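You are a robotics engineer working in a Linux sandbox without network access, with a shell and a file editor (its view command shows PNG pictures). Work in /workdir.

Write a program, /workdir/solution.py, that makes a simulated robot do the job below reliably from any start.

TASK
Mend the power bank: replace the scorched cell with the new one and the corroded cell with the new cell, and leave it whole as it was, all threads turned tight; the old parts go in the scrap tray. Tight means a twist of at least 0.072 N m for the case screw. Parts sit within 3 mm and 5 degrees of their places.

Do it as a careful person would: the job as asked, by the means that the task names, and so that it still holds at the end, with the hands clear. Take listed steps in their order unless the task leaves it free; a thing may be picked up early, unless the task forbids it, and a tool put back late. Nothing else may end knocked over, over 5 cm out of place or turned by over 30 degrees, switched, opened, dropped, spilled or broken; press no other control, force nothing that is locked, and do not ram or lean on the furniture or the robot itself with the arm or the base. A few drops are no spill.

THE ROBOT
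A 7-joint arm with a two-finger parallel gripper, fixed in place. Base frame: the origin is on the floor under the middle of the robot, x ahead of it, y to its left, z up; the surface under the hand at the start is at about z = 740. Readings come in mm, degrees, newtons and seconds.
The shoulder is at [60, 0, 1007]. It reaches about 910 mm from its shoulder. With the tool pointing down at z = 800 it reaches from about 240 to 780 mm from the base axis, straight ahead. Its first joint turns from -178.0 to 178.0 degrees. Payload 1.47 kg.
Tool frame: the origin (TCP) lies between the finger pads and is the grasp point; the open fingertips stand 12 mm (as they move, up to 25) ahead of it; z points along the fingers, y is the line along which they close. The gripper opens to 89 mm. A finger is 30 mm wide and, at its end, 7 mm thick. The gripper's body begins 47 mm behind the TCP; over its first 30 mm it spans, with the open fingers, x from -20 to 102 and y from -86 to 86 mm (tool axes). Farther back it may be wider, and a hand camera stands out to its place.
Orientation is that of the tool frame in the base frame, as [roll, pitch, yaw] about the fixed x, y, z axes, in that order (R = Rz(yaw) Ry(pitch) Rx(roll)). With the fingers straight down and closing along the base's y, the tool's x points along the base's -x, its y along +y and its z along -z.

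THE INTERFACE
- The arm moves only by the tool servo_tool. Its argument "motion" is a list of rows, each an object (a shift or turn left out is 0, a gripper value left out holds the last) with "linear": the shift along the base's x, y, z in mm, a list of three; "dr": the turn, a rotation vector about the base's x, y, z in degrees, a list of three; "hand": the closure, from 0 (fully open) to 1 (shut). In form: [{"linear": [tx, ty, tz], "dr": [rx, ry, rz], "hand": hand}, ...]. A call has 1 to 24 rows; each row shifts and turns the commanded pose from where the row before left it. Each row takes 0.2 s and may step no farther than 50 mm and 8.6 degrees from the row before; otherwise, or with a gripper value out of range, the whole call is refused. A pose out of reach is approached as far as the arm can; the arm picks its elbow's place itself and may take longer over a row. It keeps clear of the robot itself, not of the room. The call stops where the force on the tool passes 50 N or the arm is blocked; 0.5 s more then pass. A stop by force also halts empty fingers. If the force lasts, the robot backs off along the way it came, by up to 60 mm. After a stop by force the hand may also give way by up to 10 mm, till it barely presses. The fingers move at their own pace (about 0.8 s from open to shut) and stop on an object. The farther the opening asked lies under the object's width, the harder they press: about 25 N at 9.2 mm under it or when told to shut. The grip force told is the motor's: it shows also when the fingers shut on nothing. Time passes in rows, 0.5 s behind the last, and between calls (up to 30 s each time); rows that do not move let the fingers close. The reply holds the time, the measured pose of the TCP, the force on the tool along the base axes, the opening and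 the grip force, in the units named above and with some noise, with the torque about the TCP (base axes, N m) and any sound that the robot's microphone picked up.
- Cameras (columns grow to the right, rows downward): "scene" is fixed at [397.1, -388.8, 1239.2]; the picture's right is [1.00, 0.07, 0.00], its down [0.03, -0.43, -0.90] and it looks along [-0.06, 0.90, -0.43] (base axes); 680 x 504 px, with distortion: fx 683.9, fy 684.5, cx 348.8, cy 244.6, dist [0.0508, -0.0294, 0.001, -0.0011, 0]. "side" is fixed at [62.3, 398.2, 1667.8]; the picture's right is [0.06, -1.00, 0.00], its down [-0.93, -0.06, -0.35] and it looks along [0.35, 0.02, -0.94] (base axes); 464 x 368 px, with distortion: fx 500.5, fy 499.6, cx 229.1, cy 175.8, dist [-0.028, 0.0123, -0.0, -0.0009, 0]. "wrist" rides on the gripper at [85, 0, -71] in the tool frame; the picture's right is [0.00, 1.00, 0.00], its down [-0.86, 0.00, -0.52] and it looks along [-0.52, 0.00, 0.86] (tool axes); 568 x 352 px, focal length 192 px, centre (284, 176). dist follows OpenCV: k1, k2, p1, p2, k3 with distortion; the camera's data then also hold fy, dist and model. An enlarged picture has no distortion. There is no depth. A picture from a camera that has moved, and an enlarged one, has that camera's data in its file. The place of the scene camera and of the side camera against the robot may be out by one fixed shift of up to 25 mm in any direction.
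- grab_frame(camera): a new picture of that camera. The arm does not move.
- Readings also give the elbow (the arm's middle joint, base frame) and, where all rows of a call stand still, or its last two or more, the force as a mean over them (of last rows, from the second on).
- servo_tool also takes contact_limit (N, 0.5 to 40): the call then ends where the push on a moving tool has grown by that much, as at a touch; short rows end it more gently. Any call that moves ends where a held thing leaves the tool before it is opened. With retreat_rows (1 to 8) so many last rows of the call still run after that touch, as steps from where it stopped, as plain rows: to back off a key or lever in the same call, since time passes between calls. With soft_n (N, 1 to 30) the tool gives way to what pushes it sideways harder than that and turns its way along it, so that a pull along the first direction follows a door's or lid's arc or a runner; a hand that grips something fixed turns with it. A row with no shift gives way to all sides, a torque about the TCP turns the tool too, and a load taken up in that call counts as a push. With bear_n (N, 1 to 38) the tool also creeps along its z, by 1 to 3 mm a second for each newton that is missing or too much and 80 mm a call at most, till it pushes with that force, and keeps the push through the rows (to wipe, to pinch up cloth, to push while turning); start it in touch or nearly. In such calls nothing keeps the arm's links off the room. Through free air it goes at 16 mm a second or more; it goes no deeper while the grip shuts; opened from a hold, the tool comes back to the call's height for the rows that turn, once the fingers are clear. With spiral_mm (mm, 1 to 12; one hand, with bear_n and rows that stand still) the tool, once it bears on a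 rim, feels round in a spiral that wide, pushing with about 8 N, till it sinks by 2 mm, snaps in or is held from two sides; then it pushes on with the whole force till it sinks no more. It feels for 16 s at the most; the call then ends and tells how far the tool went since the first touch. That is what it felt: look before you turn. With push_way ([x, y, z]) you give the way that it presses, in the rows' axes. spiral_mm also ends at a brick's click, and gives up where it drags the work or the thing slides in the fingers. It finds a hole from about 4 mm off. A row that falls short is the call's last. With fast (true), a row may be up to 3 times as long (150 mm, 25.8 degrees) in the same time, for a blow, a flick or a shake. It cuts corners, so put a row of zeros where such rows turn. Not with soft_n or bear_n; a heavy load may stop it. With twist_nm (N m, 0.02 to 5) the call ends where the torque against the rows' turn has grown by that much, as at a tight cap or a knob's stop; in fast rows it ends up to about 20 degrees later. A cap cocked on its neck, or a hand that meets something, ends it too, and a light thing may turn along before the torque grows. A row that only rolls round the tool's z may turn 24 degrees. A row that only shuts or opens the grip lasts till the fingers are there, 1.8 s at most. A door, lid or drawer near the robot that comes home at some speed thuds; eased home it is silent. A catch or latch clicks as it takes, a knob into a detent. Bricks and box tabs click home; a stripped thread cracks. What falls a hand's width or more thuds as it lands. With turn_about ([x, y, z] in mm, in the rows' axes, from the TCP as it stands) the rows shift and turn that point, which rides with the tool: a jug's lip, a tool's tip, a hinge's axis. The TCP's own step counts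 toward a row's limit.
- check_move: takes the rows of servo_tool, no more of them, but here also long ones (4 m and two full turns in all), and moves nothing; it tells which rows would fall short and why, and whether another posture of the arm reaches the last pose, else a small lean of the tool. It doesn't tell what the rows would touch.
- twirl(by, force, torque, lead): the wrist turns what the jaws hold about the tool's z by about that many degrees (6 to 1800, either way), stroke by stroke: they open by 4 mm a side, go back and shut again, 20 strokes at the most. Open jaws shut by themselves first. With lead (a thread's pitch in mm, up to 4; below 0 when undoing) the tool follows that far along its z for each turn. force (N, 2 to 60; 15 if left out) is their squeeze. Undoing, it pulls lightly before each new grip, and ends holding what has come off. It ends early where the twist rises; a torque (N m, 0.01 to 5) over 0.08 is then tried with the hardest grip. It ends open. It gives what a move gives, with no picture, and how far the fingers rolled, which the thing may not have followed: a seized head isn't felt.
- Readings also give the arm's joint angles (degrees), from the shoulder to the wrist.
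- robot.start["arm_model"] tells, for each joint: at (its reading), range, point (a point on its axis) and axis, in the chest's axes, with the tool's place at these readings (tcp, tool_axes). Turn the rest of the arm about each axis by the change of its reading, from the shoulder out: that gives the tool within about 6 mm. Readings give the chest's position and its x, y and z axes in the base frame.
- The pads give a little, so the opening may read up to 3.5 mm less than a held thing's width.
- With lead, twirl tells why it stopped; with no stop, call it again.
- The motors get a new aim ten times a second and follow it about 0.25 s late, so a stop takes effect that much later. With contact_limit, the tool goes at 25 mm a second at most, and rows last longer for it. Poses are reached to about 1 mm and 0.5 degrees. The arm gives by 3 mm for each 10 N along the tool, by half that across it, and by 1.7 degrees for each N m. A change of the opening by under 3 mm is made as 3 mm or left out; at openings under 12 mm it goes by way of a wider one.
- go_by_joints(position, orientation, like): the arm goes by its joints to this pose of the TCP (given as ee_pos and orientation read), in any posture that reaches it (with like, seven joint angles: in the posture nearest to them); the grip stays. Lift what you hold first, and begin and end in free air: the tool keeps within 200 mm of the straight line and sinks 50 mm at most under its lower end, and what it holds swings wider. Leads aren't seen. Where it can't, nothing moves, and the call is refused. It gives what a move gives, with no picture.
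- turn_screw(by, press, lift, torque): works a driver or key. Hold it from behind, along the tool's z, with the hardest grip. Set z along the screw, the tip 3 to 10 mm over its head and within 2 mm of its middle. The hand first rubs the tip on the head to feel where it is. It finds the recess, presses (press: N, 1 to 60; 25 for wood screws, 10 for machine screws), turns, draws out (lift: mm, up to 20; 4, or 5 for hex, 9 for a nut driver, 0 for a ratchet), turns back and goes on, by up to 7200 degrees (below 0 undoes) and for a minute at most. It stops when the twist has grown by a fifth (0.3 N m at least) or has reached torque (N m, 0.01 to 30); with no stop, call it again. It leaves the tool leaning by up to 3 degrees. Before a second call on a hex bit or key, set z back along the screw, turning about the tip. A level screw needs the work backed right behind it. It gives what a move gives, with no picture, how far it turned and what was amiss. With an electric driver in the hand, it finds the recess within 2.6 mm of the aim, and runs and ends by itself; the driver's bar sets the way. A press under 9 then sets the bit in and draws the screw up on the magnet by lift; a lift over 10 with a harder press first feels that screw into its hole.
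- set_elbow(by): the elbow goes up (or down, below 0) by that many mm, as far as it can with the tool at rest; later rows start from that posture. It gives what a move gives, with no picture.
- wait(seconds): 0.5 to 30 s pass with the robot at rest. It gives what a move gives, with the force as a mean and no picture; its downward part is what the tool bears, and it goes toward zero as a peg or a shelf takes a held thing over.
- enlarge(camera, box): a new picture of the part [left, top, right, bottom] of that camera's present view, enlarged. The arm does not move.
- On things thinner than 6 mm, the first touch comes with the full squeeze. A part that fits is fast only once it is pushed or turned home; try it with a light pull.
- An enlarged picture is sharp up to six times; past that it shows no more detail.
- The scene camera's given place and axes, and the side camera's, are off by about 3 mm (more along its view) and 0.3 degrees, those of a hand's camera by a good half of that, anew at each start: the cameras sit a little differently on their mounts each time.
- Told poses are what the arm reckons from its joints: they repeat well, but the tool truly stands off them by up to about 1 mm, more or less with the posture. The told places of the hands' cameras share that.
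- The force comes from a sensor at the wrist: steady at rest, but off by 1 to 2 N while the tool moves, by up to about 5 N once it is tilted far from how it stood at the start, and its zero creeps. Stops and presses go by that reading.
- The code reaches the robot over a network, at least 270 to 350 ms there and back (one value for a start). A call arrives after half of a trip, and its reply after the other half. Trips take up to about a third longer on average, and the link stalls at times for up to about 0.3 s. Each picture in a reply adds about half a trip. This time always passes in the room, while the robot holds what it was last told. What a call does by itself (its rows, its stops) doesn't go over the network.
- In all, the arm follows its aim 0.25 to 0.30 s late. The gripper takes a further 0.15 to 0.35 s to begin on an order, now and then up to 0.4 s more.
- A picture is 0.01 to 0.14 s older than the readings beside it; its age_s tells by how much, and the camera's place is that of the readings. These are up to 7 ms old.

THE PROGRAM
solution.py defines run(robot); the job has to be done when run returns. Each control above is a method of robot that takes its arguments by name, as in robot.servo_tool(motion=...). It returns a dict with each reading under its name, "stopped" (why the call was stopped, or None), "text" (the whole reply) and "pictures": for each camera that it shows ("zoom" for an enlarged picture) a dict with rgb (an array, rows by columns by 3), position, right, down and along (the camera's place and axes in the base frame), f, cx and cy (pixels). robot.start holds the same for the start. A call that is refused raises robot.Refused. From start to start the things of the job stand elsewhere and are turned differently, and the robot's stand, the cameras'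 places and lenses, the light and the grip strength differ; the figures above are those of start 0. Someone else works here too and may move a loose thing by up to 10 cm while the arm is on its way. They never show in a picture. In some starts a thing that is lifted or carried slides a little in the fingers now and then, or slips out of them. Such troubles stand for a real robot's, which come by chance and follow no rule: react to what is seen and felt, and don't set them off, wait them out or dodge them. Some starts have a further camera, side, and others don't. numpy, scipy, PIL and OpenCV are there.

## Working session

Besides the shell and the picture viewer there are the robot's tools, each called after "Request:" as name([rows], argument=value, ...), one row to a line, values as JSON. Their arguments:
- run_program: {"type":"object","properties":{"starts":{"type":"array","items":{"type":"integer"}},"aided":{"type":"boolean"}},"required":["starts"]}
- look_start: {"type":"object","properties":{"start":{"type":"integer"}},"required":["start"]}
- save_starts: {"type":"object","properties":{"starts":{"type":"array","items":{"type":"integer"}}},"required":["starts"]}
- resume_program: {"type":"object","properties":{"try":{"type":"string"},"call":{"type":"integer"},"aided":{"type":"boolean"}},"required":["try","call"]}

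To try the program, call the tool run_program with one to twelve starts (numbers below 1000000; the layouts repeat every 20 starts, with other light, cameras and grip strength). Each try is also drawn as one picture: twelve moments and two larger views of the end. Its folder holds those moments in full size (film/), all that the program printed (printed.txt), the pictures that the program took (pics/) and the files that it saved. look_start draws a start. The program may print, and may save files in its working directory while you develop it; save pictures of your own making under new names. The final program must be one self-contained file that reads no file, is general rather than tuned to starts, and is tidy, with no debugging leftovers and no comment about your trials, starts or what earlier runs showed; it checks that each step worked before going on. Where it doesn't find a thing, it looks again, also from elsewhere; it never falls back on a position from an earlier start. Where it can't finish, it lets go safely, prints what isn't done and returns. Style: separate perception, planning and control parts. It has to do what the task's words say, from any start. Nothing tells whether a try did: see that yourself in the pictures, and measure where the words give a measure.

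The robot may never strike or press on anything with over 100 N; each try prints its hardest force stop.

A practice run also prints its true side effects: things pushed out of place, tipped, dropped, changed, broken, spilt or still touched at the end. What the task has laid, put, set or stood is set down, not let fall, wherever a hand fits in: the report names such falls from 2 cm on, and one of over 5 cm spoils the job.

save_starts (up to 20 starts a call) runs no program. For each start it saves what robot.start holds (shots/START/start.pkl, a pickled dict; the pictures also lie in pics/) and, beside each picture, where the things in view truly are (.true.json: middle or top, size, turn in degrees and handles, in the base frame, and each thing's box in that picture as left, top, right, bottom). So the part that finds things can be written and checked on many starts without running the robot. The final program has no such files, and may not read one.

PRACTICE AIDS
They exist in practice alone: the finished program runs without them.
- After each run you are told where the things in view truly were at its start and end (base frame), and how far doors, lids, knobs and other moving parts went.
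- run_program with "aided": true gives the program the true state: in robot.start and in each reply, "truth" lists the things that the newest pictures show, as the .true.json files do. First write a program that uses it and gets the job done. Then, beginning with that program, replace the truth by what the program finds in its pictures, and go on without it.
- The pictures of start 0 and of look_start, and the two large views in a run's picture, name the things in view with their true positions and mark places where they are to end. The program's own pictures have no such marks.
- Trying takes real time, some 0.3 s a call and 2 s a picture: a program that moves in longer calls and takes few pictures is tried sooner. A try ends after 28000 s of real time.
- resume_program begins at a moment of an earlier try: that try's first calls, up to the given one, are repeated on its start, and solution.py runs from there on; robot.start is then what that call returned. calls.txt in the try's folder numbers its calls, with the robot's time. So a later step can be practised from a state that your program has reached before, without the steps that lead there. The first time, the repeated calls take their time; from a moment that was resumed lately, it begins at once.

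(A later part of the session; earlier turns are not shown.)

```bash
cd /workdir && cat src/d_planning.py src/e_control.py
```

```text
# ======================================================================================================================
# Planning: reach and routes
# ======================================================================================================================

def wrist_after(wrist, start, goal):
    """The last joint's angle once the tool has gone from start to goal the way round that keeps it nearest 0."""
    swing = wrap(bearing(goal.p - SHOULDER) - bearing(start.p - SHOULDER))
    return wrap(wrist + swing - (goal.yaw - start.yaw))


def route(start, goal, wrist, step, angle=8.0):
    """Poses on the straight line to goal, no more than step and angle apart, and the last joint's angle at the end."""
    end = wrist_after(wrist, start, goal)
    spin = wrist + wrap(bearing(goal.p - SHOULDER) - bearing(start.p - SHOULDER)) - end
    lean = turn_of(turn([0, 0, -spin]) @ goal.R @ start.R.T)
    way = goal.p - start.p
    n = int(np.ceil(max(1, length(way) / step, (abs(spin) + length(lean)) / angle)))
    return [Pose(start.p + t * way, turn([0, 0, t * spin]) @ turn(t * lean) @ start.R)
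            for t in np.arange(1, n + 1) / n], end


def camera_over(point, yaw, z):
    """The upright tool pose at height z that has its camera straight over the point."""
    return Pose.down((*point[:2], z), yaw).nudged((-CAMERA.p[0], 0, 0))


def within(point, radius):
    """The point, drawn in to this distance from the shoulder's axis."""
    out = (point - SHOULDER) * [1, 1, 0]
    return point - unit(out) * max(0.0, length(out) - radius)


def stretch(tool):
    """How far the wrist is from the shoulder."""
    axis = tool.R[:, 2]
    out = tool.p - WRIST_BEHIND * axis - SHOULDER
    return length(out - WRIST_ASIDE * unit(out - (out @ axis) * axis))


def wrist_out(tool):
    """The level way from the shoulder's axis to the wrist."""
    return (tool.p - WRIST_BEHIND * tool.R[:, 2] - SHOULDER) * [1, 1, 0]


def reachable(tool):
    return stretch(tool) < STRETCH and length(wrist_out(tool)) > WRIST_NEAREST


def pushed_out(tool):
    """The pose, shifted away from the robot till the wrist keeps clear of its body."""
    return tool.shifted(unit(wrist_out(tool)) * max(0, WRIST_NEAREST - length(wrist_out(tool))))


def drawn_in(tool):
    """The pose, shifted towards the robot till the arm reaches it."""
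    while stretch(tool) >= STRETCH and length((tool.p - SHOULDER)[:2]) > 300:
        tool = tool.shifted(-3 * unit((tool.p - SHOULDER) * [1, 1, 0]))
    return tool


def circle_round(point, terrain):
    """Four tool poses at one height from which the camera sees a point on the table from four sides."""
    poses = [Pose.down((*point[:2], TABLE + 160), terrain.frame.yaw + yaw).nudged((45, 0, 0))
             for yaw in range(180, 540, 30)]
    poses = [pose.shifted(unit((pose.p - SHOULDER) * [1, 1, 0]) * max(0, 270 - length((pose.p - SHOULDER)[:2])))
             for pose in poses]
    lift = max(0, *(20 - terrain.clearance(pose, hand_points(WIDEST)) for pose in poses))
    return [drawn_in(pose.raised(lift)) for pose in poses[::3]]


class Terrain:
    """The height of what stands on the table, widened by a margin, on a grid of 1 mm in the fixture's frame."""

    SIZE = 1100

    def __init__(self, bench, without=None, margin=2):
        self.frame = bench.fixture
        heights = np.zeros((self.SIZE, self.SIZE), np.float32)
        blocks = [self.frame.inv()(box.skin()) for box in bench.boxes(without) + bench.backdrop()]
        for corners in sorted(blocks, key=lambda corners: corners[:, 2].max()):
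            cv2.fillConvexPoly(heights, cv2.convexHull(self.squares(corners)), float(corners[:, 2].max()))
        self.heights = cv2.dilate(heights, cv2.getStructuringElement(cv2.MORPH_ELLIPSE, (2 * margin + 1,) * 2))
        self.cell_axes = np.vstack([part.pose(np.outer(np.linspace(0, CELL_SHOULDER, 32), UP))
                                    for part in bench.parts if isinstance(part, Cell) and part is not without])

    def squares(self, points):
        return np.clip(np.round(points[:, :2]) + self.SIZE // 2, 0, self.SIZE - 1).astype(np.int32)

    def clearance(self, pose, points):
        """How far these points, given in the pose's frame, can go straight down."""
        points = (self.frame.inv() * pose)(points)
        column, row = self.squares(points).T
        return float((points[:, 2] - self.heights[row, column]).min())

    def pinches(self, tool, width):
        """Whether the pads, shut to this width, would also catch one of the other cells."""
        x, y, z = np.abs(tool.nudged((0, 0, 7)).inv()(self.cell_axes)).T
        return bool(np.any((x < 18.8) & (np.abs(y - width / 2) < CELL_RADIUS + 1) & (z < 18)))


def detours(frame, start, goal):
    """Ways from start to goal, as lists of stops: straight, and round the front of the fixture."""
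    across, front = frame.R[:, 0], -frame.R[:, 1]
    past = np.clip(frame.inv()(goal.p)[0], -115, 115) - frame.inv()(start.p)[0]
    for out, back in product((0, 35, 70), repeat=2):
        yield start.shifted(out * front), goal.shifted(back * front), goal
        if out and not back:
            yield start.shifted(out * front), start.shifted(out * front + past * across), goal


def low_route(terrain, points, start, goal, wrist, margin):
    """Poses that take the points just clear over the terrain to above goal: up, across and down, each only once."""
    options = []
    for stops in detours(terrain.frame, start, goal):
        poses, angle = [start], wrist
        for stop in stops:
            leg, angle = route(poses[-1], stop, angle, 4, 2)
            poses += map(pushed_out, leg)
        floor = np.array([pose.p[2] - terrain.clearance(pose, points) + margin for pose in poses])
        floor[[0, -1]] = np.maximum(floor[[0, -1]], (start.p[2], goal.p[2]))
        hill = maximum_filter1d(np.minimum(np.maximum.accumulate(floor), np.maximum.accumulate(floor[::-1])[::-1]), 5)
        index = np.arange(len(hill))
        poses = [pose.at_height(z) for pose, z in zip(poses, (hill - 8.0 * np.abs(index[:, None] - index)).max(1))]
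        cost = sum(300 + (pose(points[::7])[:, 2].min() - terrain.frame.p[2]) ** 2
                   + 1e5 * (stretch(pose) > STRETCH) for pose in poses)
        options.append((cost, poses, poses[-1].at_height(floor[-1])))
    _, poses, end = min(options, key=lambda option: option[0])
    rows = route(start, poses[0], wrist, 8)[0] + poses[:1]
    for pose, following in zip(poses[1:], poses[2:]):
        if not following.near(rows[-1], 16, 6):
            rows.append(pose)
    return rows + poses[-1:] + route(poses[-1], end, 0, 8)[0]


# ======================================================================================================================
# Planning: holds and places
# ======================================================================================================================

APPROACH = 35.0  # the last stretch to a hold, along the fingers


class Hold:
    """A way to hold a part: the tool's pose in the part's frame, the width there and the opening to come with."""

    def __init__(self, tool, width, room=12.0):
        self.tool, self.width, self.opening = tool, width, width + room


def from_above(point, yaw, lean=0.0, depth=12.0):
    """The tool with the point between its pads, depth ahead of the TCP, leaned round the line that they close along."""
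    return Pose.down(point, yaw).nudged((0, 0, 0), (0, lean, 0)).nudged((0, 0, -depth))


def from_aside(z, lean, reach):
    """The tool leaned against a rod's axis, with the end of its fingers reach beyond that axis at z."""
    corner = (15 * np.sign(round(np.sin(np.radians(2 * lean)), 3)), 0, finger_tip(24))
    return from_above((np.sign(lean) * reach, 0, z), 0, lean, 0).nudged(np.negative(corner))


def holds(part):
    """The ways to hold a part for putting it in, the best first."""
    leans = (0, 4, -4, 8, -8, 14, -14, 22, -22)
    if isinstance(part, Cover):
        return [Hold(from_above((0, 0, 43), yaw), 2 * COVER_HALF[1], 14) for yaw in (180, 0)]
    if isinstance(part, Board):
        return [Hold(from_above((0, 0, 16.3), yaw), COIL_WIDTH) for yaw in (180, 0)]
    if isinstance(part, Driver):
        return [Hold(from_above((0, 0, 70), 0, lean), HANDLE_WIDTH, 20) for lean in leans]
    return [Hold(from_above((0, 0, z), 180, lean), 2 * CELL_RADIUS) for lean in leans for z in (48, 56)]


def any_holds(part):
    """All ways to hold a part, also those for one that has fallen over or lies close to something."""
    slants = [way * lean for lean in (45, 60, 30, 75, 90) for way in (-1, 1)]
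    if isinstance(part, Board):
        return holds(part) + [Hold(from_above((x, y, 18.5 + lean / 4), yaw, lean), PORT_WIDTH, 8)
                              for lean, y, x, yaw in product((0, 15), (0, 7, -7), (-PORT, PORT), (90, -90))]
    if isinstance(part, Driver):
        grips = ((72, 12, HANDLE_WIDTH, 20), *((z, 6, HANDLE_WIDTH, 8) for z in (72, 86, 56)),
                 (20, 3, 2 * SHANK_RADIUS, 9))
        return holds(part) + [Hold(from_aside(z, lean, reach), width, room)
                              for z, reach, width, room in grips for lean in slants]
    if isinstance(part, Cell):
        middle, tip = CELL_LENGTH / 2, finger_tip(CELL_LENGTH)
        sides = [Hold(from_aside(middle + end * z, wrap(lean + 90 - 90 * end), reach), 2 * CELL_RADIUS, room)
                 for z, reach, room in ((15.5, 5.8, 12), (15.5, 5.8, 6), (0, 2.2, 6), (30, 5.8, 6))
                 for end in (1, -1) for lean in slants]
        ends = [Hold(Pose((0, 0, middle), turn([way, 0, 0])).nudged((x, 0, reach - tip), (0, 0, skew)),
                     CELL_LENGTH, room)
                for reach, room, skew in ((5.5, 12, 0), (2.2, 6, 0), (2.2, 8, 8), (2.2, 8, -8))
                for x in (0, 12, -12) for way in (90, -90)]
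        return holds(part) + sides + ends
    return holds(part)


def spins(part, pose):
    """The poses that are the same as this one for the part; the screwdriver in its hole is gripped by its flats."""
    step = 360 if not isinstance(part, Rod) else 90 if isinstance(part, Driver) and part.pose is not part.hunted else 15
    return [pose.nudged((0, 0, 0), (0, 0, angle))
            for angle in sorted(wrap(np.arange(0, 360, step)), key=lambda a: (a % 90 > 0, abs(a)))]


def is_free(tool, hold, terrain):
    """Whether the hand can come to this pose, grip there and leave."""
    wrist = wrap(bearing(tool.p - SHOULDER) - tool.yaw)
    return (tool.R[2, 2] < -0.45 and abs(wrist) < 155 and reachable(tool) and reachable(tool.raised(45))
            and all(terrain.clearance(tool.nudged((0, 0, -back)), hand_points(hold.opening)) > 0.8
                    for back in (0, 15, APPROACH))
            and not terrain.pinches(tool, hold.width))


def free_pose(part, hold, places, terrain, failed=()):
    """The part's pose, at one of the places, that this hold gets at most uprightly, or None.

    It keeps away from the grips that have failed.
    """
    poses = [pose for place in places for pose in spins(part, place)]
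    for pose in sorted(poses, key=lambda pose: round((pose * hold.tool).tilt / 12)):
        if is_free(pose * hold.tool, hold, terrain) and not any(tool.near(pose * hold.tool, 8, 10) for tool in failed):
            return pose
    return None


def choose_hold(part, choice, places, terrain, failed):
    """The hold that is free both where the part is and at one of the places: (hold, the part's pose, place) or None."""
    def awkwardness(plan):
        hold, start, end = plan
        narrow, spun = hold.opening < hold.width + 10, not start.near(part.pose, 1, 3)
        return max(10, (start * hold.tool).tilt, (end * hold.tool).tilt) + 20 * narrow + 3 * spun

    plans = [(hold, start, end) for hold in choice
             if (start := free_pose(part, hold, [part.pose], terrain, failed))
             and (end := free_pose(part, hold, places, terrain))]
    return min(plans, key=awkwardness, default=None)


def table_places(bench, part, half, aside=0.0, count=6):
    """Frames on the bare table for something of this half size, in line with the fixture, the best first.

    They lie away from the other things and, as far as there is room, at least aside from the fixture's middle.
    """
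    grid, bare = bench.table
    points, step = grid.reshape(-1, 3), length(grid[0, 1] - grid[0, 0])
    apart = np.min([box.distance(points) for box in bench.boxes(part)], axis=0).reshape(bare.shape)
    axis = np.arange(-20, 21) * step
    square = np.stack(np.meshgrid(axis, axis, [0.0]), -1)[:, :, 0] @ bench.fixture.R
    footprint = np.all(np.abs(square[..., :2]) <= half, axis=-1).astype('uint8')
    bare, apart = (cv2.erode(room.astype(np.float32), footprint).ravel() for room in (bare, apart))
    flat = bench.fixture.inv()(points)
    out, way = (np.linalg.norm((points - point)[:, :2], axis=1) for point in (SHOULDER, part.middle))
    merit = (np.minimum(bare, 28) + 0.5 * np.minimum(apart, 60) - 0.03 * way - 0.25 * np.maximum(out - 540, 0)
             - 0.1 * np.maximum(aside - np.abs(flat[:, 0]), 0) - 30 * (flat[:, 1] > 0))
    merit[(np.minimum(bare, apart) < 15) | (out < 240) | (out > 660)] = -np.inf
    places = []
    while len(places) < count and np.isfinite(merit.max()):
        places.append(bench.fixture.nudged(flat[merit.argmax()]))
        merit[np.linalg.norm(points - places[-1].p, axis=1) < 40] = -np.inf
    return places


def lying(part, frame, yaw):
    """A rod's pose when it lies with its middle over the frame's origin and points to yaw in that frame."""
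    radius = np.abs(part.skin(Pose())[:, 0]).max()
    return frame * Pose.rod((0, 0, radius), turn([0, 0, yaw])[:, 0]).nudged((0, 0, -part.height / 2))


def stopovers(bench, part, terrain):
    """Lists of places on the table from which a part is easier to take: standing, then lying handily."""
    if not isinstance(part, Driver):
        yield table_places(bench, part, np.maximum(part.half, 20))
    if isinstance(part, Rod):
        slanted = any_holds(part)[len(holds(part))]
        places = [lying(part, frame, yaw) for frame in table_places(bench, part, (40, 30))
                  for yaw in (0, 180, -45, -135, -90)]
        yield [place for place in places
               if any(is_free(pose * slanted.tool, slanted, terrain) for pose in spins(part, place)[:4])]


def tray_places(bench, cell):
    """Places for a cell in the tray, standing and lying, away from what is in it already."""
    spots = [bench.tray.nudged((x, y, TRAY_FLOOR))
             for x, y in ((-22, 0), (22, 0), (0, -18), (0, 18), *product((0, -38, 38), (-24, 24)))]
    places = ([Pose(spot.p, bench.fixture.R) for spot in spots]
              + [lying(cell, spot, yaw + way) for spot, yaw in zip(spots, (90, 90, 0, 0)) for way in (0, 180)])
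    others = [part.skin(part.pose, 8) for part in bench.parts if part is not cell and bench.in_tray(part)]
    return [place for place in places if all(
        np.linalg.norm((cell.skin(place, 8)[:, None] - other)[..., :2], axis=-1).min() > 15 for other in others)]


# ======================================================================================================================
# Control: the arm and its camera
# ======================================================================================================================

LOOKOUT = TABLE + 335  # TCP height at which the hand is over everything on the table
CLEAR = TABLE + 120    # height at which the empty hand passes over the parts and the screwdriver


class Arm:
    """Moves the tool. tool is its measured pose, aim the pose that its last order stands for."""

    def __init__(self, robot):
        self.robot = robot
        self.holding = None
        self.read(robot.start)
        self.forget_aim()

    def read(self, reply):
        self.tool = Pose(reply['ee_pos'], Rotation.from_euler('xyz', reply['orientation'], degrees=True).as_matrix())
        self.gap = reply['finger_gap']
        self.force = np.array(reply['contact_force'])
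        self.joints = reply['joint angles']
        self.wrist = self.joints[6]
        self.stopped = reply.get('stopped') or ''

    def call(self, name, **arguments):
        self.read(getattr(self.robot, name)(**arguments))
        if self.stopped:
            self.forget_aim()
        if self.holding and (self.gap < self.holding - 4 or 'left the tool' in self.stopped):
            self.holding = None
            raise Setback('it slipped out of the fingers')

    def forget_aim(self):
        self.aim, self.readings = self.tool, 1

    def learn_aim(self):
        """Averages the joints' sticking out of aim; in free air only."""
        if length(self.tool.p - self.aim.p) > 2.5:
            return self.forget_aim()
        self.readings = min(self.readings + 1, 4)
        self.aim = Pose(self.aim.p + (self.tool.p - self.aim.p) / self.readings,
                        turn(turn_of(self.tool.R @ self.aim.R.T) / self.readings) @ self.aim.R)

    def follow(self, poses, gap=None, **options):
        """Runs one row for each pose. Returns whether it got through."""
        for first in range(0, len(poses), 24):
            rows = []
            for pose in poses[first:first + 24]:
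                shift, spin = np.round(pose.p - self.aim.p, 1), np.round(turn_of(pose.R @ self.aim.R.T), 1)
                self.aim = Pose(self.aim.p + shift, turn(spin) @ self.aim.R)
                rows.append({'linear': shift.tolist(), 'dr': spin.tolist()})
            if gap is not None:
                rows[0]['hand'] = float(np.clip(1 - gap / WIDEST, 0, 1))
            self.call('servo_tool', motion=rows, **options)
            if self.stopped:
                return False
            if not self.tool.near(self.aim, 20, 15):
                self.forget_aim()
                raise Setback('the arm does not reach there')
        return True

    def travel(self, poses, gap=None, **options):
        """Follows the poses through free air."""
        if not self.follow(poses, gap, **options):
            raise Setback('the hand met something on its way')
        self.learn_aim()

    def move(self, *goals, step=35.0, gap=None, **options):
        """Goes through the goals in straight lines, in free air."""
        poses, wrist = [self.aim], self.wrist
        for goal in goals:
            more, wrist = route(poses[-1], goal, wrist, step)
            poses += more + [goal]
        self.travel(poses[1:], gap, **options)

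    def reach(self, *goals, **options):
        """Goes through the goals and checks that the tool has got to the last."""
        self.move(*goals, **options)
        if not self.tool.near(goals[-1], 3, 3):
            raise Setback('the arm does not reach there')

    def straighten(self):
        """Where the arm has wound itself up, takes it high over the bench and back to its plain posture."""
        heading = bearing(self.tool.p - SHOULDER)
        if max(abs(wrap(self.joints[0] - heading)), abs(self.joints[4])) > 60:
            home = SHOULDER + turn([0, 0, heading]) @ (400, 0, 95)
            self.move(drawn_in(Pose(within(self.aim.p, 480), self.aim.R).at_height(home[2])))
            with suppress(self.robot.Refused):
                self.call('go_by_joints', position=home.tolist(), orientation=[180, 0, heading],
                          like=[heading, -10, 0, 100, 0, 80, 0])
            self.forget_aim()

    def go(self, goal, gap=None, height=CLEAR):
        """Takes the empty hand up, across and down to goal."""
        start, hand = self.aim, hand_points(0)
        if length((goal.p - start.p)[:2]) < 8 and length(turn_of(goal.R @ start.R.T)) < 5:
            return self.move(drawn_in(goal), gap=gap)
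        below = max(pose.p[2] - pose(hand)[:, 2].min() for pose in (start, goal))
        top = max(height + below, min(goal.p[2], start.p[2]))
        if start.p[2] < top - 1:
            self.move(drawn_in(start.at_height(top)))
        self.straighten()
        self.move(drawn_in(goal.at_height(max(top, goal.p[2]))), drawn_in(goal), gap=gap)

    def rise(self, height, step=8.0):
        self.move(drawn_in(self.aim.raised(height)), step=step)

    def settle(self, goal, tolerance=0.3, tries=8):
        """Comes to rest at goal. The joints stick, so each new try begins with a short way up and out."""
        for k in range(tries):
            if length(self.tool.p - goal.p) < tolerance * (1 + k / tries):
                break
            self.move(goal.shifted(turn([0, 0, 137 * k]) @ (2.5, 0, 3 + k % 3)), goal)

    def feel(self, depth, step=0.6):
        """Goes slowly down by this depth or till something pushes back. Returns whether something did."""
        return not self.follow(route(self.aim, self.aim.raised(-depth), self.wrist, step)[0], contact_limit=2.5)

    def spiral(self, width):
        """Bears lightly on what is under the tool and feels round till it sinks in."""
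        self.call('servo_tool', motion=[{}] * 3, bear_n=5, spiral_mm=width, push_way=[0, 0, -1])
        self.forget_aim()

    def roll(self, angle, rise=0.0):
        """Turns the tool round its own axis, anticlockwise seen from above."""
        n = int(np.ceil(abs(angle) / 23.5))
        if not self.follow([self.aim.nudged((0, 0, -t * rise), (0, 0, -t * angle)) for t in np.arange(1, n + 1) / n]):
            raise Setback('the hand met something as it turned')

    def open(self, gap):
        self.holding = None
        self.call('servo_tool', motion=[{'hand': float(np.clip(1 - gap / WIDEST, 0, 1))}])

    def shut(self, width, tolerance=2.5):
        """Shuts the fingers on something of this width."""
        self.open(0)
        if abs(self.gap - width) > tolerance:
            raise Setback(f'the fingers shut to {self.gap:.0f} mm, not to {width:.0f}')

    def grasp(self, width):
        """Shuts the fingers on a part and watches it from then on."""
        self.shut(width, 2.5 + width / 20)
        self.holding = self.gap

    def rest(self):
        self.call('wait', seconds=0.5)


class Eyes:
    """Takes pictures with the hand camera and knows how its told place, its mount and its colours are off."""

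    SIZE, FOCAL = np.array([568.0, 352.0]), 192.0

    def __init__(self, arm):
        self.arm = arm
        self.errors, self.mount, self.white = [], np.zeros(6), None

    def view(self, picture):
        told, nominal = told_camera(picture), self.arm.tool * CAMERA
        self.errors.append([*(told.p - nominal.p), *turn_of(told.R @ nominal.R.T)])
        error = np.median(self.errors, axis=0)
        camera = Pose(told.p - error[:3], turn(-error[3:]) @ told.R)
        tool = camera * CAMERA.inv()
        return View(picture, camera.nudged(self.mount[:3], self.mount[3:]), self.white,
                    gripper_boxes(tool, self.arm.gap), tool)

    def wide(self):
        return self.view(self.arm.robot.grab_frame(camera='wrist')['pictures']['wrist'])

    def close(self, points, margin=8.0):
        """A picture enlarged to the points."""
        local = (self.arm.tool * CAMERA).inv()(points).reshape(-1, 3)
        depth = np.maximum(local[:, 2:], 20)
        low = self.SIZE / 2 + self.FOCAL * ((local[:, :2] - margin) / depth).min(0)
        high = self.SIZE / 2 + self.FOCAL * ((local[:, :2] + margin) / depth).max(0)
        half = self.SIZE / 2 * np.clip(((high - low) / self.SIZE).max(), 1 / 6, 1)
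        if half[0] > 0.45 * self.SIZE[0]:
            return self.wide()
        middle = np.clip((low + high) / 2, half, self.SIZE - half)
        reply = self.arm.robot.enlarge(camera='wrist', box=[*(middle - half).tolist(), *(middle + half).tolist()])
        return self.view(reply['pictures']['zoom'])

    def far(self):
        """New pictures of the fixed cameras."""
        robot = self.arm.robot
        pictures = [robot.grab_frame(camera=name)['pictures'][name]
                    for name in ('scene', 'side') if name in robot.start['pictures']]
        return [View(picture, told_camera(picture)) for picture in pictures]
```

```bash
cd /workdir && sed -n 1,290p src/f_skills.py
```

```text
# ======================================================================================================================
# Control: looking for things
# ======================================================================================================================

def over(frame, x, y, z, yaw=90):
    """The upright tool at a place given in a frame."""
    return frame * Pose.down((x, y, z), yaw)


class Scout:
    """Takes the hand camera to where it sees things, and notes them on the bench."""

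    def __init__(self, arm):
        self.arm, self.eyes = arm, Eyes(arm)
        self.bench = Bench(self.locate())

    def locate(self):
        """Finds the fixture: from the fixed cameras first, then from above."""
        def places():
            yield from (pose.p for pose in fixture_candidates(self.eyes.far() + [self.eyes.wide()]))
            yield from (SHOULDER + turn([0, 0, a]) @ (480, 0, 0) for a in (30, -10, 70, -50))

        for near in places():
            near = within(near, 600)
            self.arm.go(camera_over(near, bearing(near - SHOULDER), LOOKOUT), WIDEST, LOOKOUT - 25)
            view = self.eyes.wide()
            frame = find_fixture(view, near)
            if frame:
                self.eyes.white = table_white(view, frame)
                return frame
        raise Trouble('the power bank is not to be found')

    def overviews(self):
        """Pictures of the whole bench, each from another place."""
        for x, y in ((0, -20), (-160, 70), (160, 70), (-160, -100), (160, -100)):
            self.arm.go(over(self.bench.fixture, x, y, LOOKOUT - TABLE), WIDEST)
            yield self.eyes.wide()

    def survey(self):
        bench = self.bench
        for view in self.overviews():
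            bench.table = bench.table or bare_table(view, bench.fixture)
            bench.holder = bench.holder or spot_holder(view, bench.fixture)
            bench.tray = bench.tray or find_tray(view, bench.fixture, 420)
            if bench.holder and bench.tray:
                return
        raise Trouble('the new cells or the scrap tray are not to be found')

    def calibrate(self):
        """Calibrates the hand camera on the closed bank and feels the height of the cover."""
        arm, bench, views = self.arm, self.bench, []
        for yaw in (90, 180, 0):
            arm.go(over(bench.case, 0, 0, 170, yaw))
            views.append(self.eyes.close(np.vstack([Box.upright(bench.case, FIXTURE_HALF, FIXTURE_TOP, 20).skin(),
                                                    Box.upright(bench.case, COVER_HALF, COVER_TOP, 90).skin()]), 6))
        cameras = [view.camera for view in views]
        _, fixture, case, _ = calibrate(views, cameras, bench.fixture, 3.0)
        top = COVER_TOP + finger_tip(15)
        arm.go(over(case, 0, 0, top + 10), 15)
        touched = arm.feel(20)
        fixture = fixture.at_height(arm.tool.p[2] - top)
        arm.rise(10)
        self.eyes.mount, bench.fixture, bench.case, share = calibrate(views, cameras, fixture, LEVEL)
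        if not touched or share < 0.5:
            raise Trouble('the power bank does not look as it should')
        bench.holder, bench.tray = (pose.at_height(bench.fixture.p[2]) for pose in (bench.holder, bench.tray))

    def look_at_holder(self):
        bench = self.bench
        for x, y in ((0, -90), (0, -60), (-30, -45), (30, -75)):
            near = bench.holder
            self.arm.go(over(near, x, y, 190))
            holder = find_holder(self.eyes.close(Box.upright(near, (80, 90), HOLDER_TOP).skin()), near)
            bench.holder = holder or near
            if holder and length(holder.p - near.p) < 5:
                return
        raise Trouble('the block with the new cells is not to be found')

    def look_at_case(self):
        bench = self.bench
        for x, y in ((0, -60), (-20, -40), (20, -75)):
            self.arm.go(over(bench.case, x, y, 150))
            case = find_case(self.eyes.close(Box.upright(bench.case, CASE_HALF, STANDOFF_TOP, POST_TOP).skin()),
                             bench.case)
            if case:
                bench.case = case
                return
        raise Trouble('the open case does not look as it should')

    def look_at_cells(self, wanted):
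        """The kinds of the cells in the sockets, from the first side from which they seem as wanted(kinds)."""
        case = self.bench.case
        for x, yaw in ((0, 90), (0, -90), (25, 90)):
            self.arm.go(over(case, x, 0, 150, yaw))
            kinds = cell_kinds(self.eyes.close(Box.upright(case, (55, 10), POST_TOP, DECK).skin()), self.bench)
            if wanted(kinds):
                return kinds
        raise Trouble(f'the cells in the case seem to be {kinds}')

    def look_at_cover(self, cover):
        """Measures the cover on the case, and the case by it."""
        for x, y in ((0, -50), (20, -30)):
            self.arm.go(over(cover.pose, x, y, 120))
            if self.sight(cover):
                self.bench.case = Pose.level(cover.pose.p, cover.pose.yaw).at_height(self.bench.fixture.p[2])
                return
        raise Trouble('the cover does not sit on the case')

    def glance_at_tray(self, cells):
        """Looks for the tray from where the hand is; cells in it go along. Returns whether it was seen."""
        bench = self.bench
        tray = find_tray(self.eyes.wide(), bench.tray, 130)
        if tray and length(tray.p - bench.tray.p) > 6:
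            for cell in filter(bench.in_tray, cells):
                cell.pose = tray * bench.tray.inv() * cell.pose
            bench.tray = tray
        return tray is not None

    def look_at_tray(self, cells):
        for x, y in ((0, -70), (80, -100), (-80, -100)):
            self.arm.go(over(Pose(self.bench.tray.p, self.bench.fixture.R), x, y, 240))
            if self.glance_at_tray(cells):
                return
        raise Trouble('the scrap tray is not to be found')

    def look_at_driver(self, driver):
        """Measures how the screwdriver leans in its hole. Returns whether it stands there."""
        holder = self.bench.holder
        hole, yaw = holder((*DRIVER_HOLE, (HOLDER_FLOOR + HOLDER_TOP) / 2)), holder.yaw + 90
        cap = holder((*DRIVER_HOLE, HOLDER_FLOOR + CAP))
        for _ in range(2):
            self.arm.go(camera_over(cap, yaw, TABLE + 150), HANDLE_WIDTH + 20)
            found = find_cap(self.eyes.close(cap, 40), cap, yaw)
            if not found or length((found.p - hole)[:2]) > 12:
                return False
            cap = found.p
        lean = np.degrees(np.cross(UP, unit(cap - hole)))
        driver.pose = Pose(hole - (HOLDER_TOP - HOLDER_FLOOR) / 2 * UP, found.R).swung(lean, hole)
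        return True

    def sight(self, part):
        """Measures a part anew from where the hand is. Returns whether it is about where it was thought to be."""
        pose = find_resting([self.eyes.close(part.skin(part.pose), 10)], part, part.pose, self.bench.boxes(part))
        part.pose = pose or part.pose
        return pose is not None

    def in_hand(self, part, held):
        """A held part's pose in the tool's frame, which was held when last known, or None."""
        pose = self.arm.tool * held
        view = self.eyes.close(np.vstack([part.skin(pose), part.skin(pose.raised(-15))]))
        return find_held(view, part, held, self.bench.boxes(part))

    def circle(self, point, picture):
        """Takes a picture from each of four sides of a point."""
        views, top = [], max(part.skin(part.pose)[:, 2].max() for part in self.bench.parts)
        for pose in circle_round(point, Terrain(self.bench)):
            with suppress(Setback):
                self.arm.go(pose, WIDEST, max(CLEAR, top + 10))
            views.append(picture())
        return views

    def suspects(self, part):
        """Poses at which a lost part may be: round where it was last, back in its hole, then all over the bench."""
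        for k, near in enumerate([part.middle, *self.bench.fixture([(0, -60, 0), (-230, 0, 0), (230, -30, 0)])]):
            spots = part.spots(self.circle(near, self.eyes.wide), near, self.bench, 180, 3.0)
            yield from (pose for score, pose in spots[:2] if score > 0.58)
            if k == 0:
                yield part.rested
            yield from (pose for score, pose in spots[:2] if 0.15 < score <= 0.58)

    def hunt(self, part):
        """Finds a part that is not where it was."""
        for suspect in self.suspects(part):
            near = suspect((0, 0, part.height / 2))
            views = self.circle(near, lambda: self.eyes.close(part.skin(suspect), 25))
            pose = (suspect is part.rested and find_resting(views, part, suspect, self.bench.boxes(part))
                    or find_fallen(views, part, near, self.bench))
            if pose:
                part.pose, part.hunted, part.lost = pose, pose, False
                return
        raise Trouble(f'the {part.name} is not to be found')


# ======================================================================================================================
# Control: moving parts
# ======================================================================================================================

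class Carrier:
    """Picks parts up and puts them down. held is the part's pose in the tool's frame."""

    def __init__(self, scout):
        self.scout, self.arm, self.bench = scout, scout.arm, scout.bench
        self.hold = self.held = None
        self.failed = []

    def persist(self, part, step):
        """Does a step with a part, and after a setback finds the part again and starts the step anew."""
        for _ in range(8):
            try:
                if part.lost:
                    self.scout.hunt(part)
                return step()
            except Setback as setback:
                print(f'The {part.name}: {setback}.')
                self.let_go(part)
                part.lost = True
        raise Trouble(f'the {part.name} could not be handled')

    def over_part(self, part, tool):
        """The tool raised, if need be, till the hand clears the part."""
        return tool.raised(max(0, part.skin(part.pose)[:, 2].max() + 15 - tool(hand_points(0))[:, 2].min()))

    def pick(self, part, places, choice):
        """Takes the part in a hold of this choice that suits one of the places, and returns that place.

        Where there is none, it first sets the part down in a handier way.
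        """
        for _ in range(5):
            terrain = Terrain(self.bench, part)
            plan = choose_hold(part, choice, places, terrain, self.failed)
            if plan:
                return self.take(part, *plan)
            plan = next(filter(None, (choose_hold(part, any_holds(part), stops, terrain, self.failed)
                                      for stops in stopovers(self.bench, part, terrain))), None)
            if not plan:
                break
            self.set_down(part, self.take(part, *plan))
            self.scout.hunt(part)
        self.failed.clear()
        raise Setback('there is no way to grip it')

    def take(self, part, hold, pose, place):
        """Grips the part and lifts it a little. Returns the place."""
        sure = part.pose is part.hunted or isinstance(part, Driver)
        arm, self.hold, part.pose, part.rested = self.arm, hold, pose, pose
        self.failed.append(pose * hold.tool)
        arm.go(self.over_part(part, (pose * hold.tool).nudged((0, 0, -APPROACH))), hold.opening)
        if not sure and not self.scout.sight(part):
            self.failed.pop()
            raise Setback('it is not where it was')
        grip, empty = part.pose * hold.tool, arm.force[2]
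        start = grip.nudged((0, 0, -APPROACH))
        arm.move(drawn_in(start.at_height(arm.aim.p[2])))
        arm.reach(start, grip.nudged((0, 0, -3)), step=5, contact_limit=4)
        arm.reach(grip)
        arm.grasp(hold.width)
        self.failed.pop()
        self.held = hold.tool.inv().shifted(arm.tool.inv()(grip.p) * [1, 0, 1])
        arm.rise(7, 3)
        if isinstance(part, Cover) and empty - arm.force[2] > 2.0:
            arm.feel(10)
            self.release(part, part.pose)
            raise Stuck('the cover does not come off')
        return place

    def carry(self, part, place, margin=12.0):
        """Takes the held part low over the bench to a little above the place."""
        arm = self.arm
        points = np.vstack([part.skin(self.held, 4), hand_points(arm.gap)])
        arm.travel(low_route(Terrain(self.bench, part), points, arm.aim, place * self.held.inv(), arm.wrist, margin))

    def check_grip(self, part):
        """Looks whether the part has slid in the fingers."""
        seen = self.scout.in_hand(part, self.held)
        if seen is None:
            self.arm.rest()
            raise Setback('it has moved too far in the fingers')
        if np.abs(part.skin(seen) - part.skin(self.held)).max() > 2:
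            self.held = seen

    def lower(self, part, place, slack, check):
        """Lowers the part till it bears. Where that is too early, it checks the grip and feels round for the way in."""
        arm = self.arm
        for width in (0, 4, 4, 7):
            self.carry(part, place)
            goal = place * self.held.inv()
            arm.reach(goal.at_height(arm.aim.p[2]))
            if not arm.feel(arm.aim.p[2] - goal.p[2] + 8, 1.2):
                raise Setback('nothing bears it')
            if width and arm.tool.p[2] - goal.p[2] > slack:
                arm.spiral(width)
            if arm.tool.p[2] - goal.p[2] <= slack:
                return
            arm.rise(5)
            check(part)
        raise Setback('it does not go into its place')

    def release(self, part, place):
        self.arm.open(self.hold.opening)
        part.pose, part.rested, self.held = place, place, None
```

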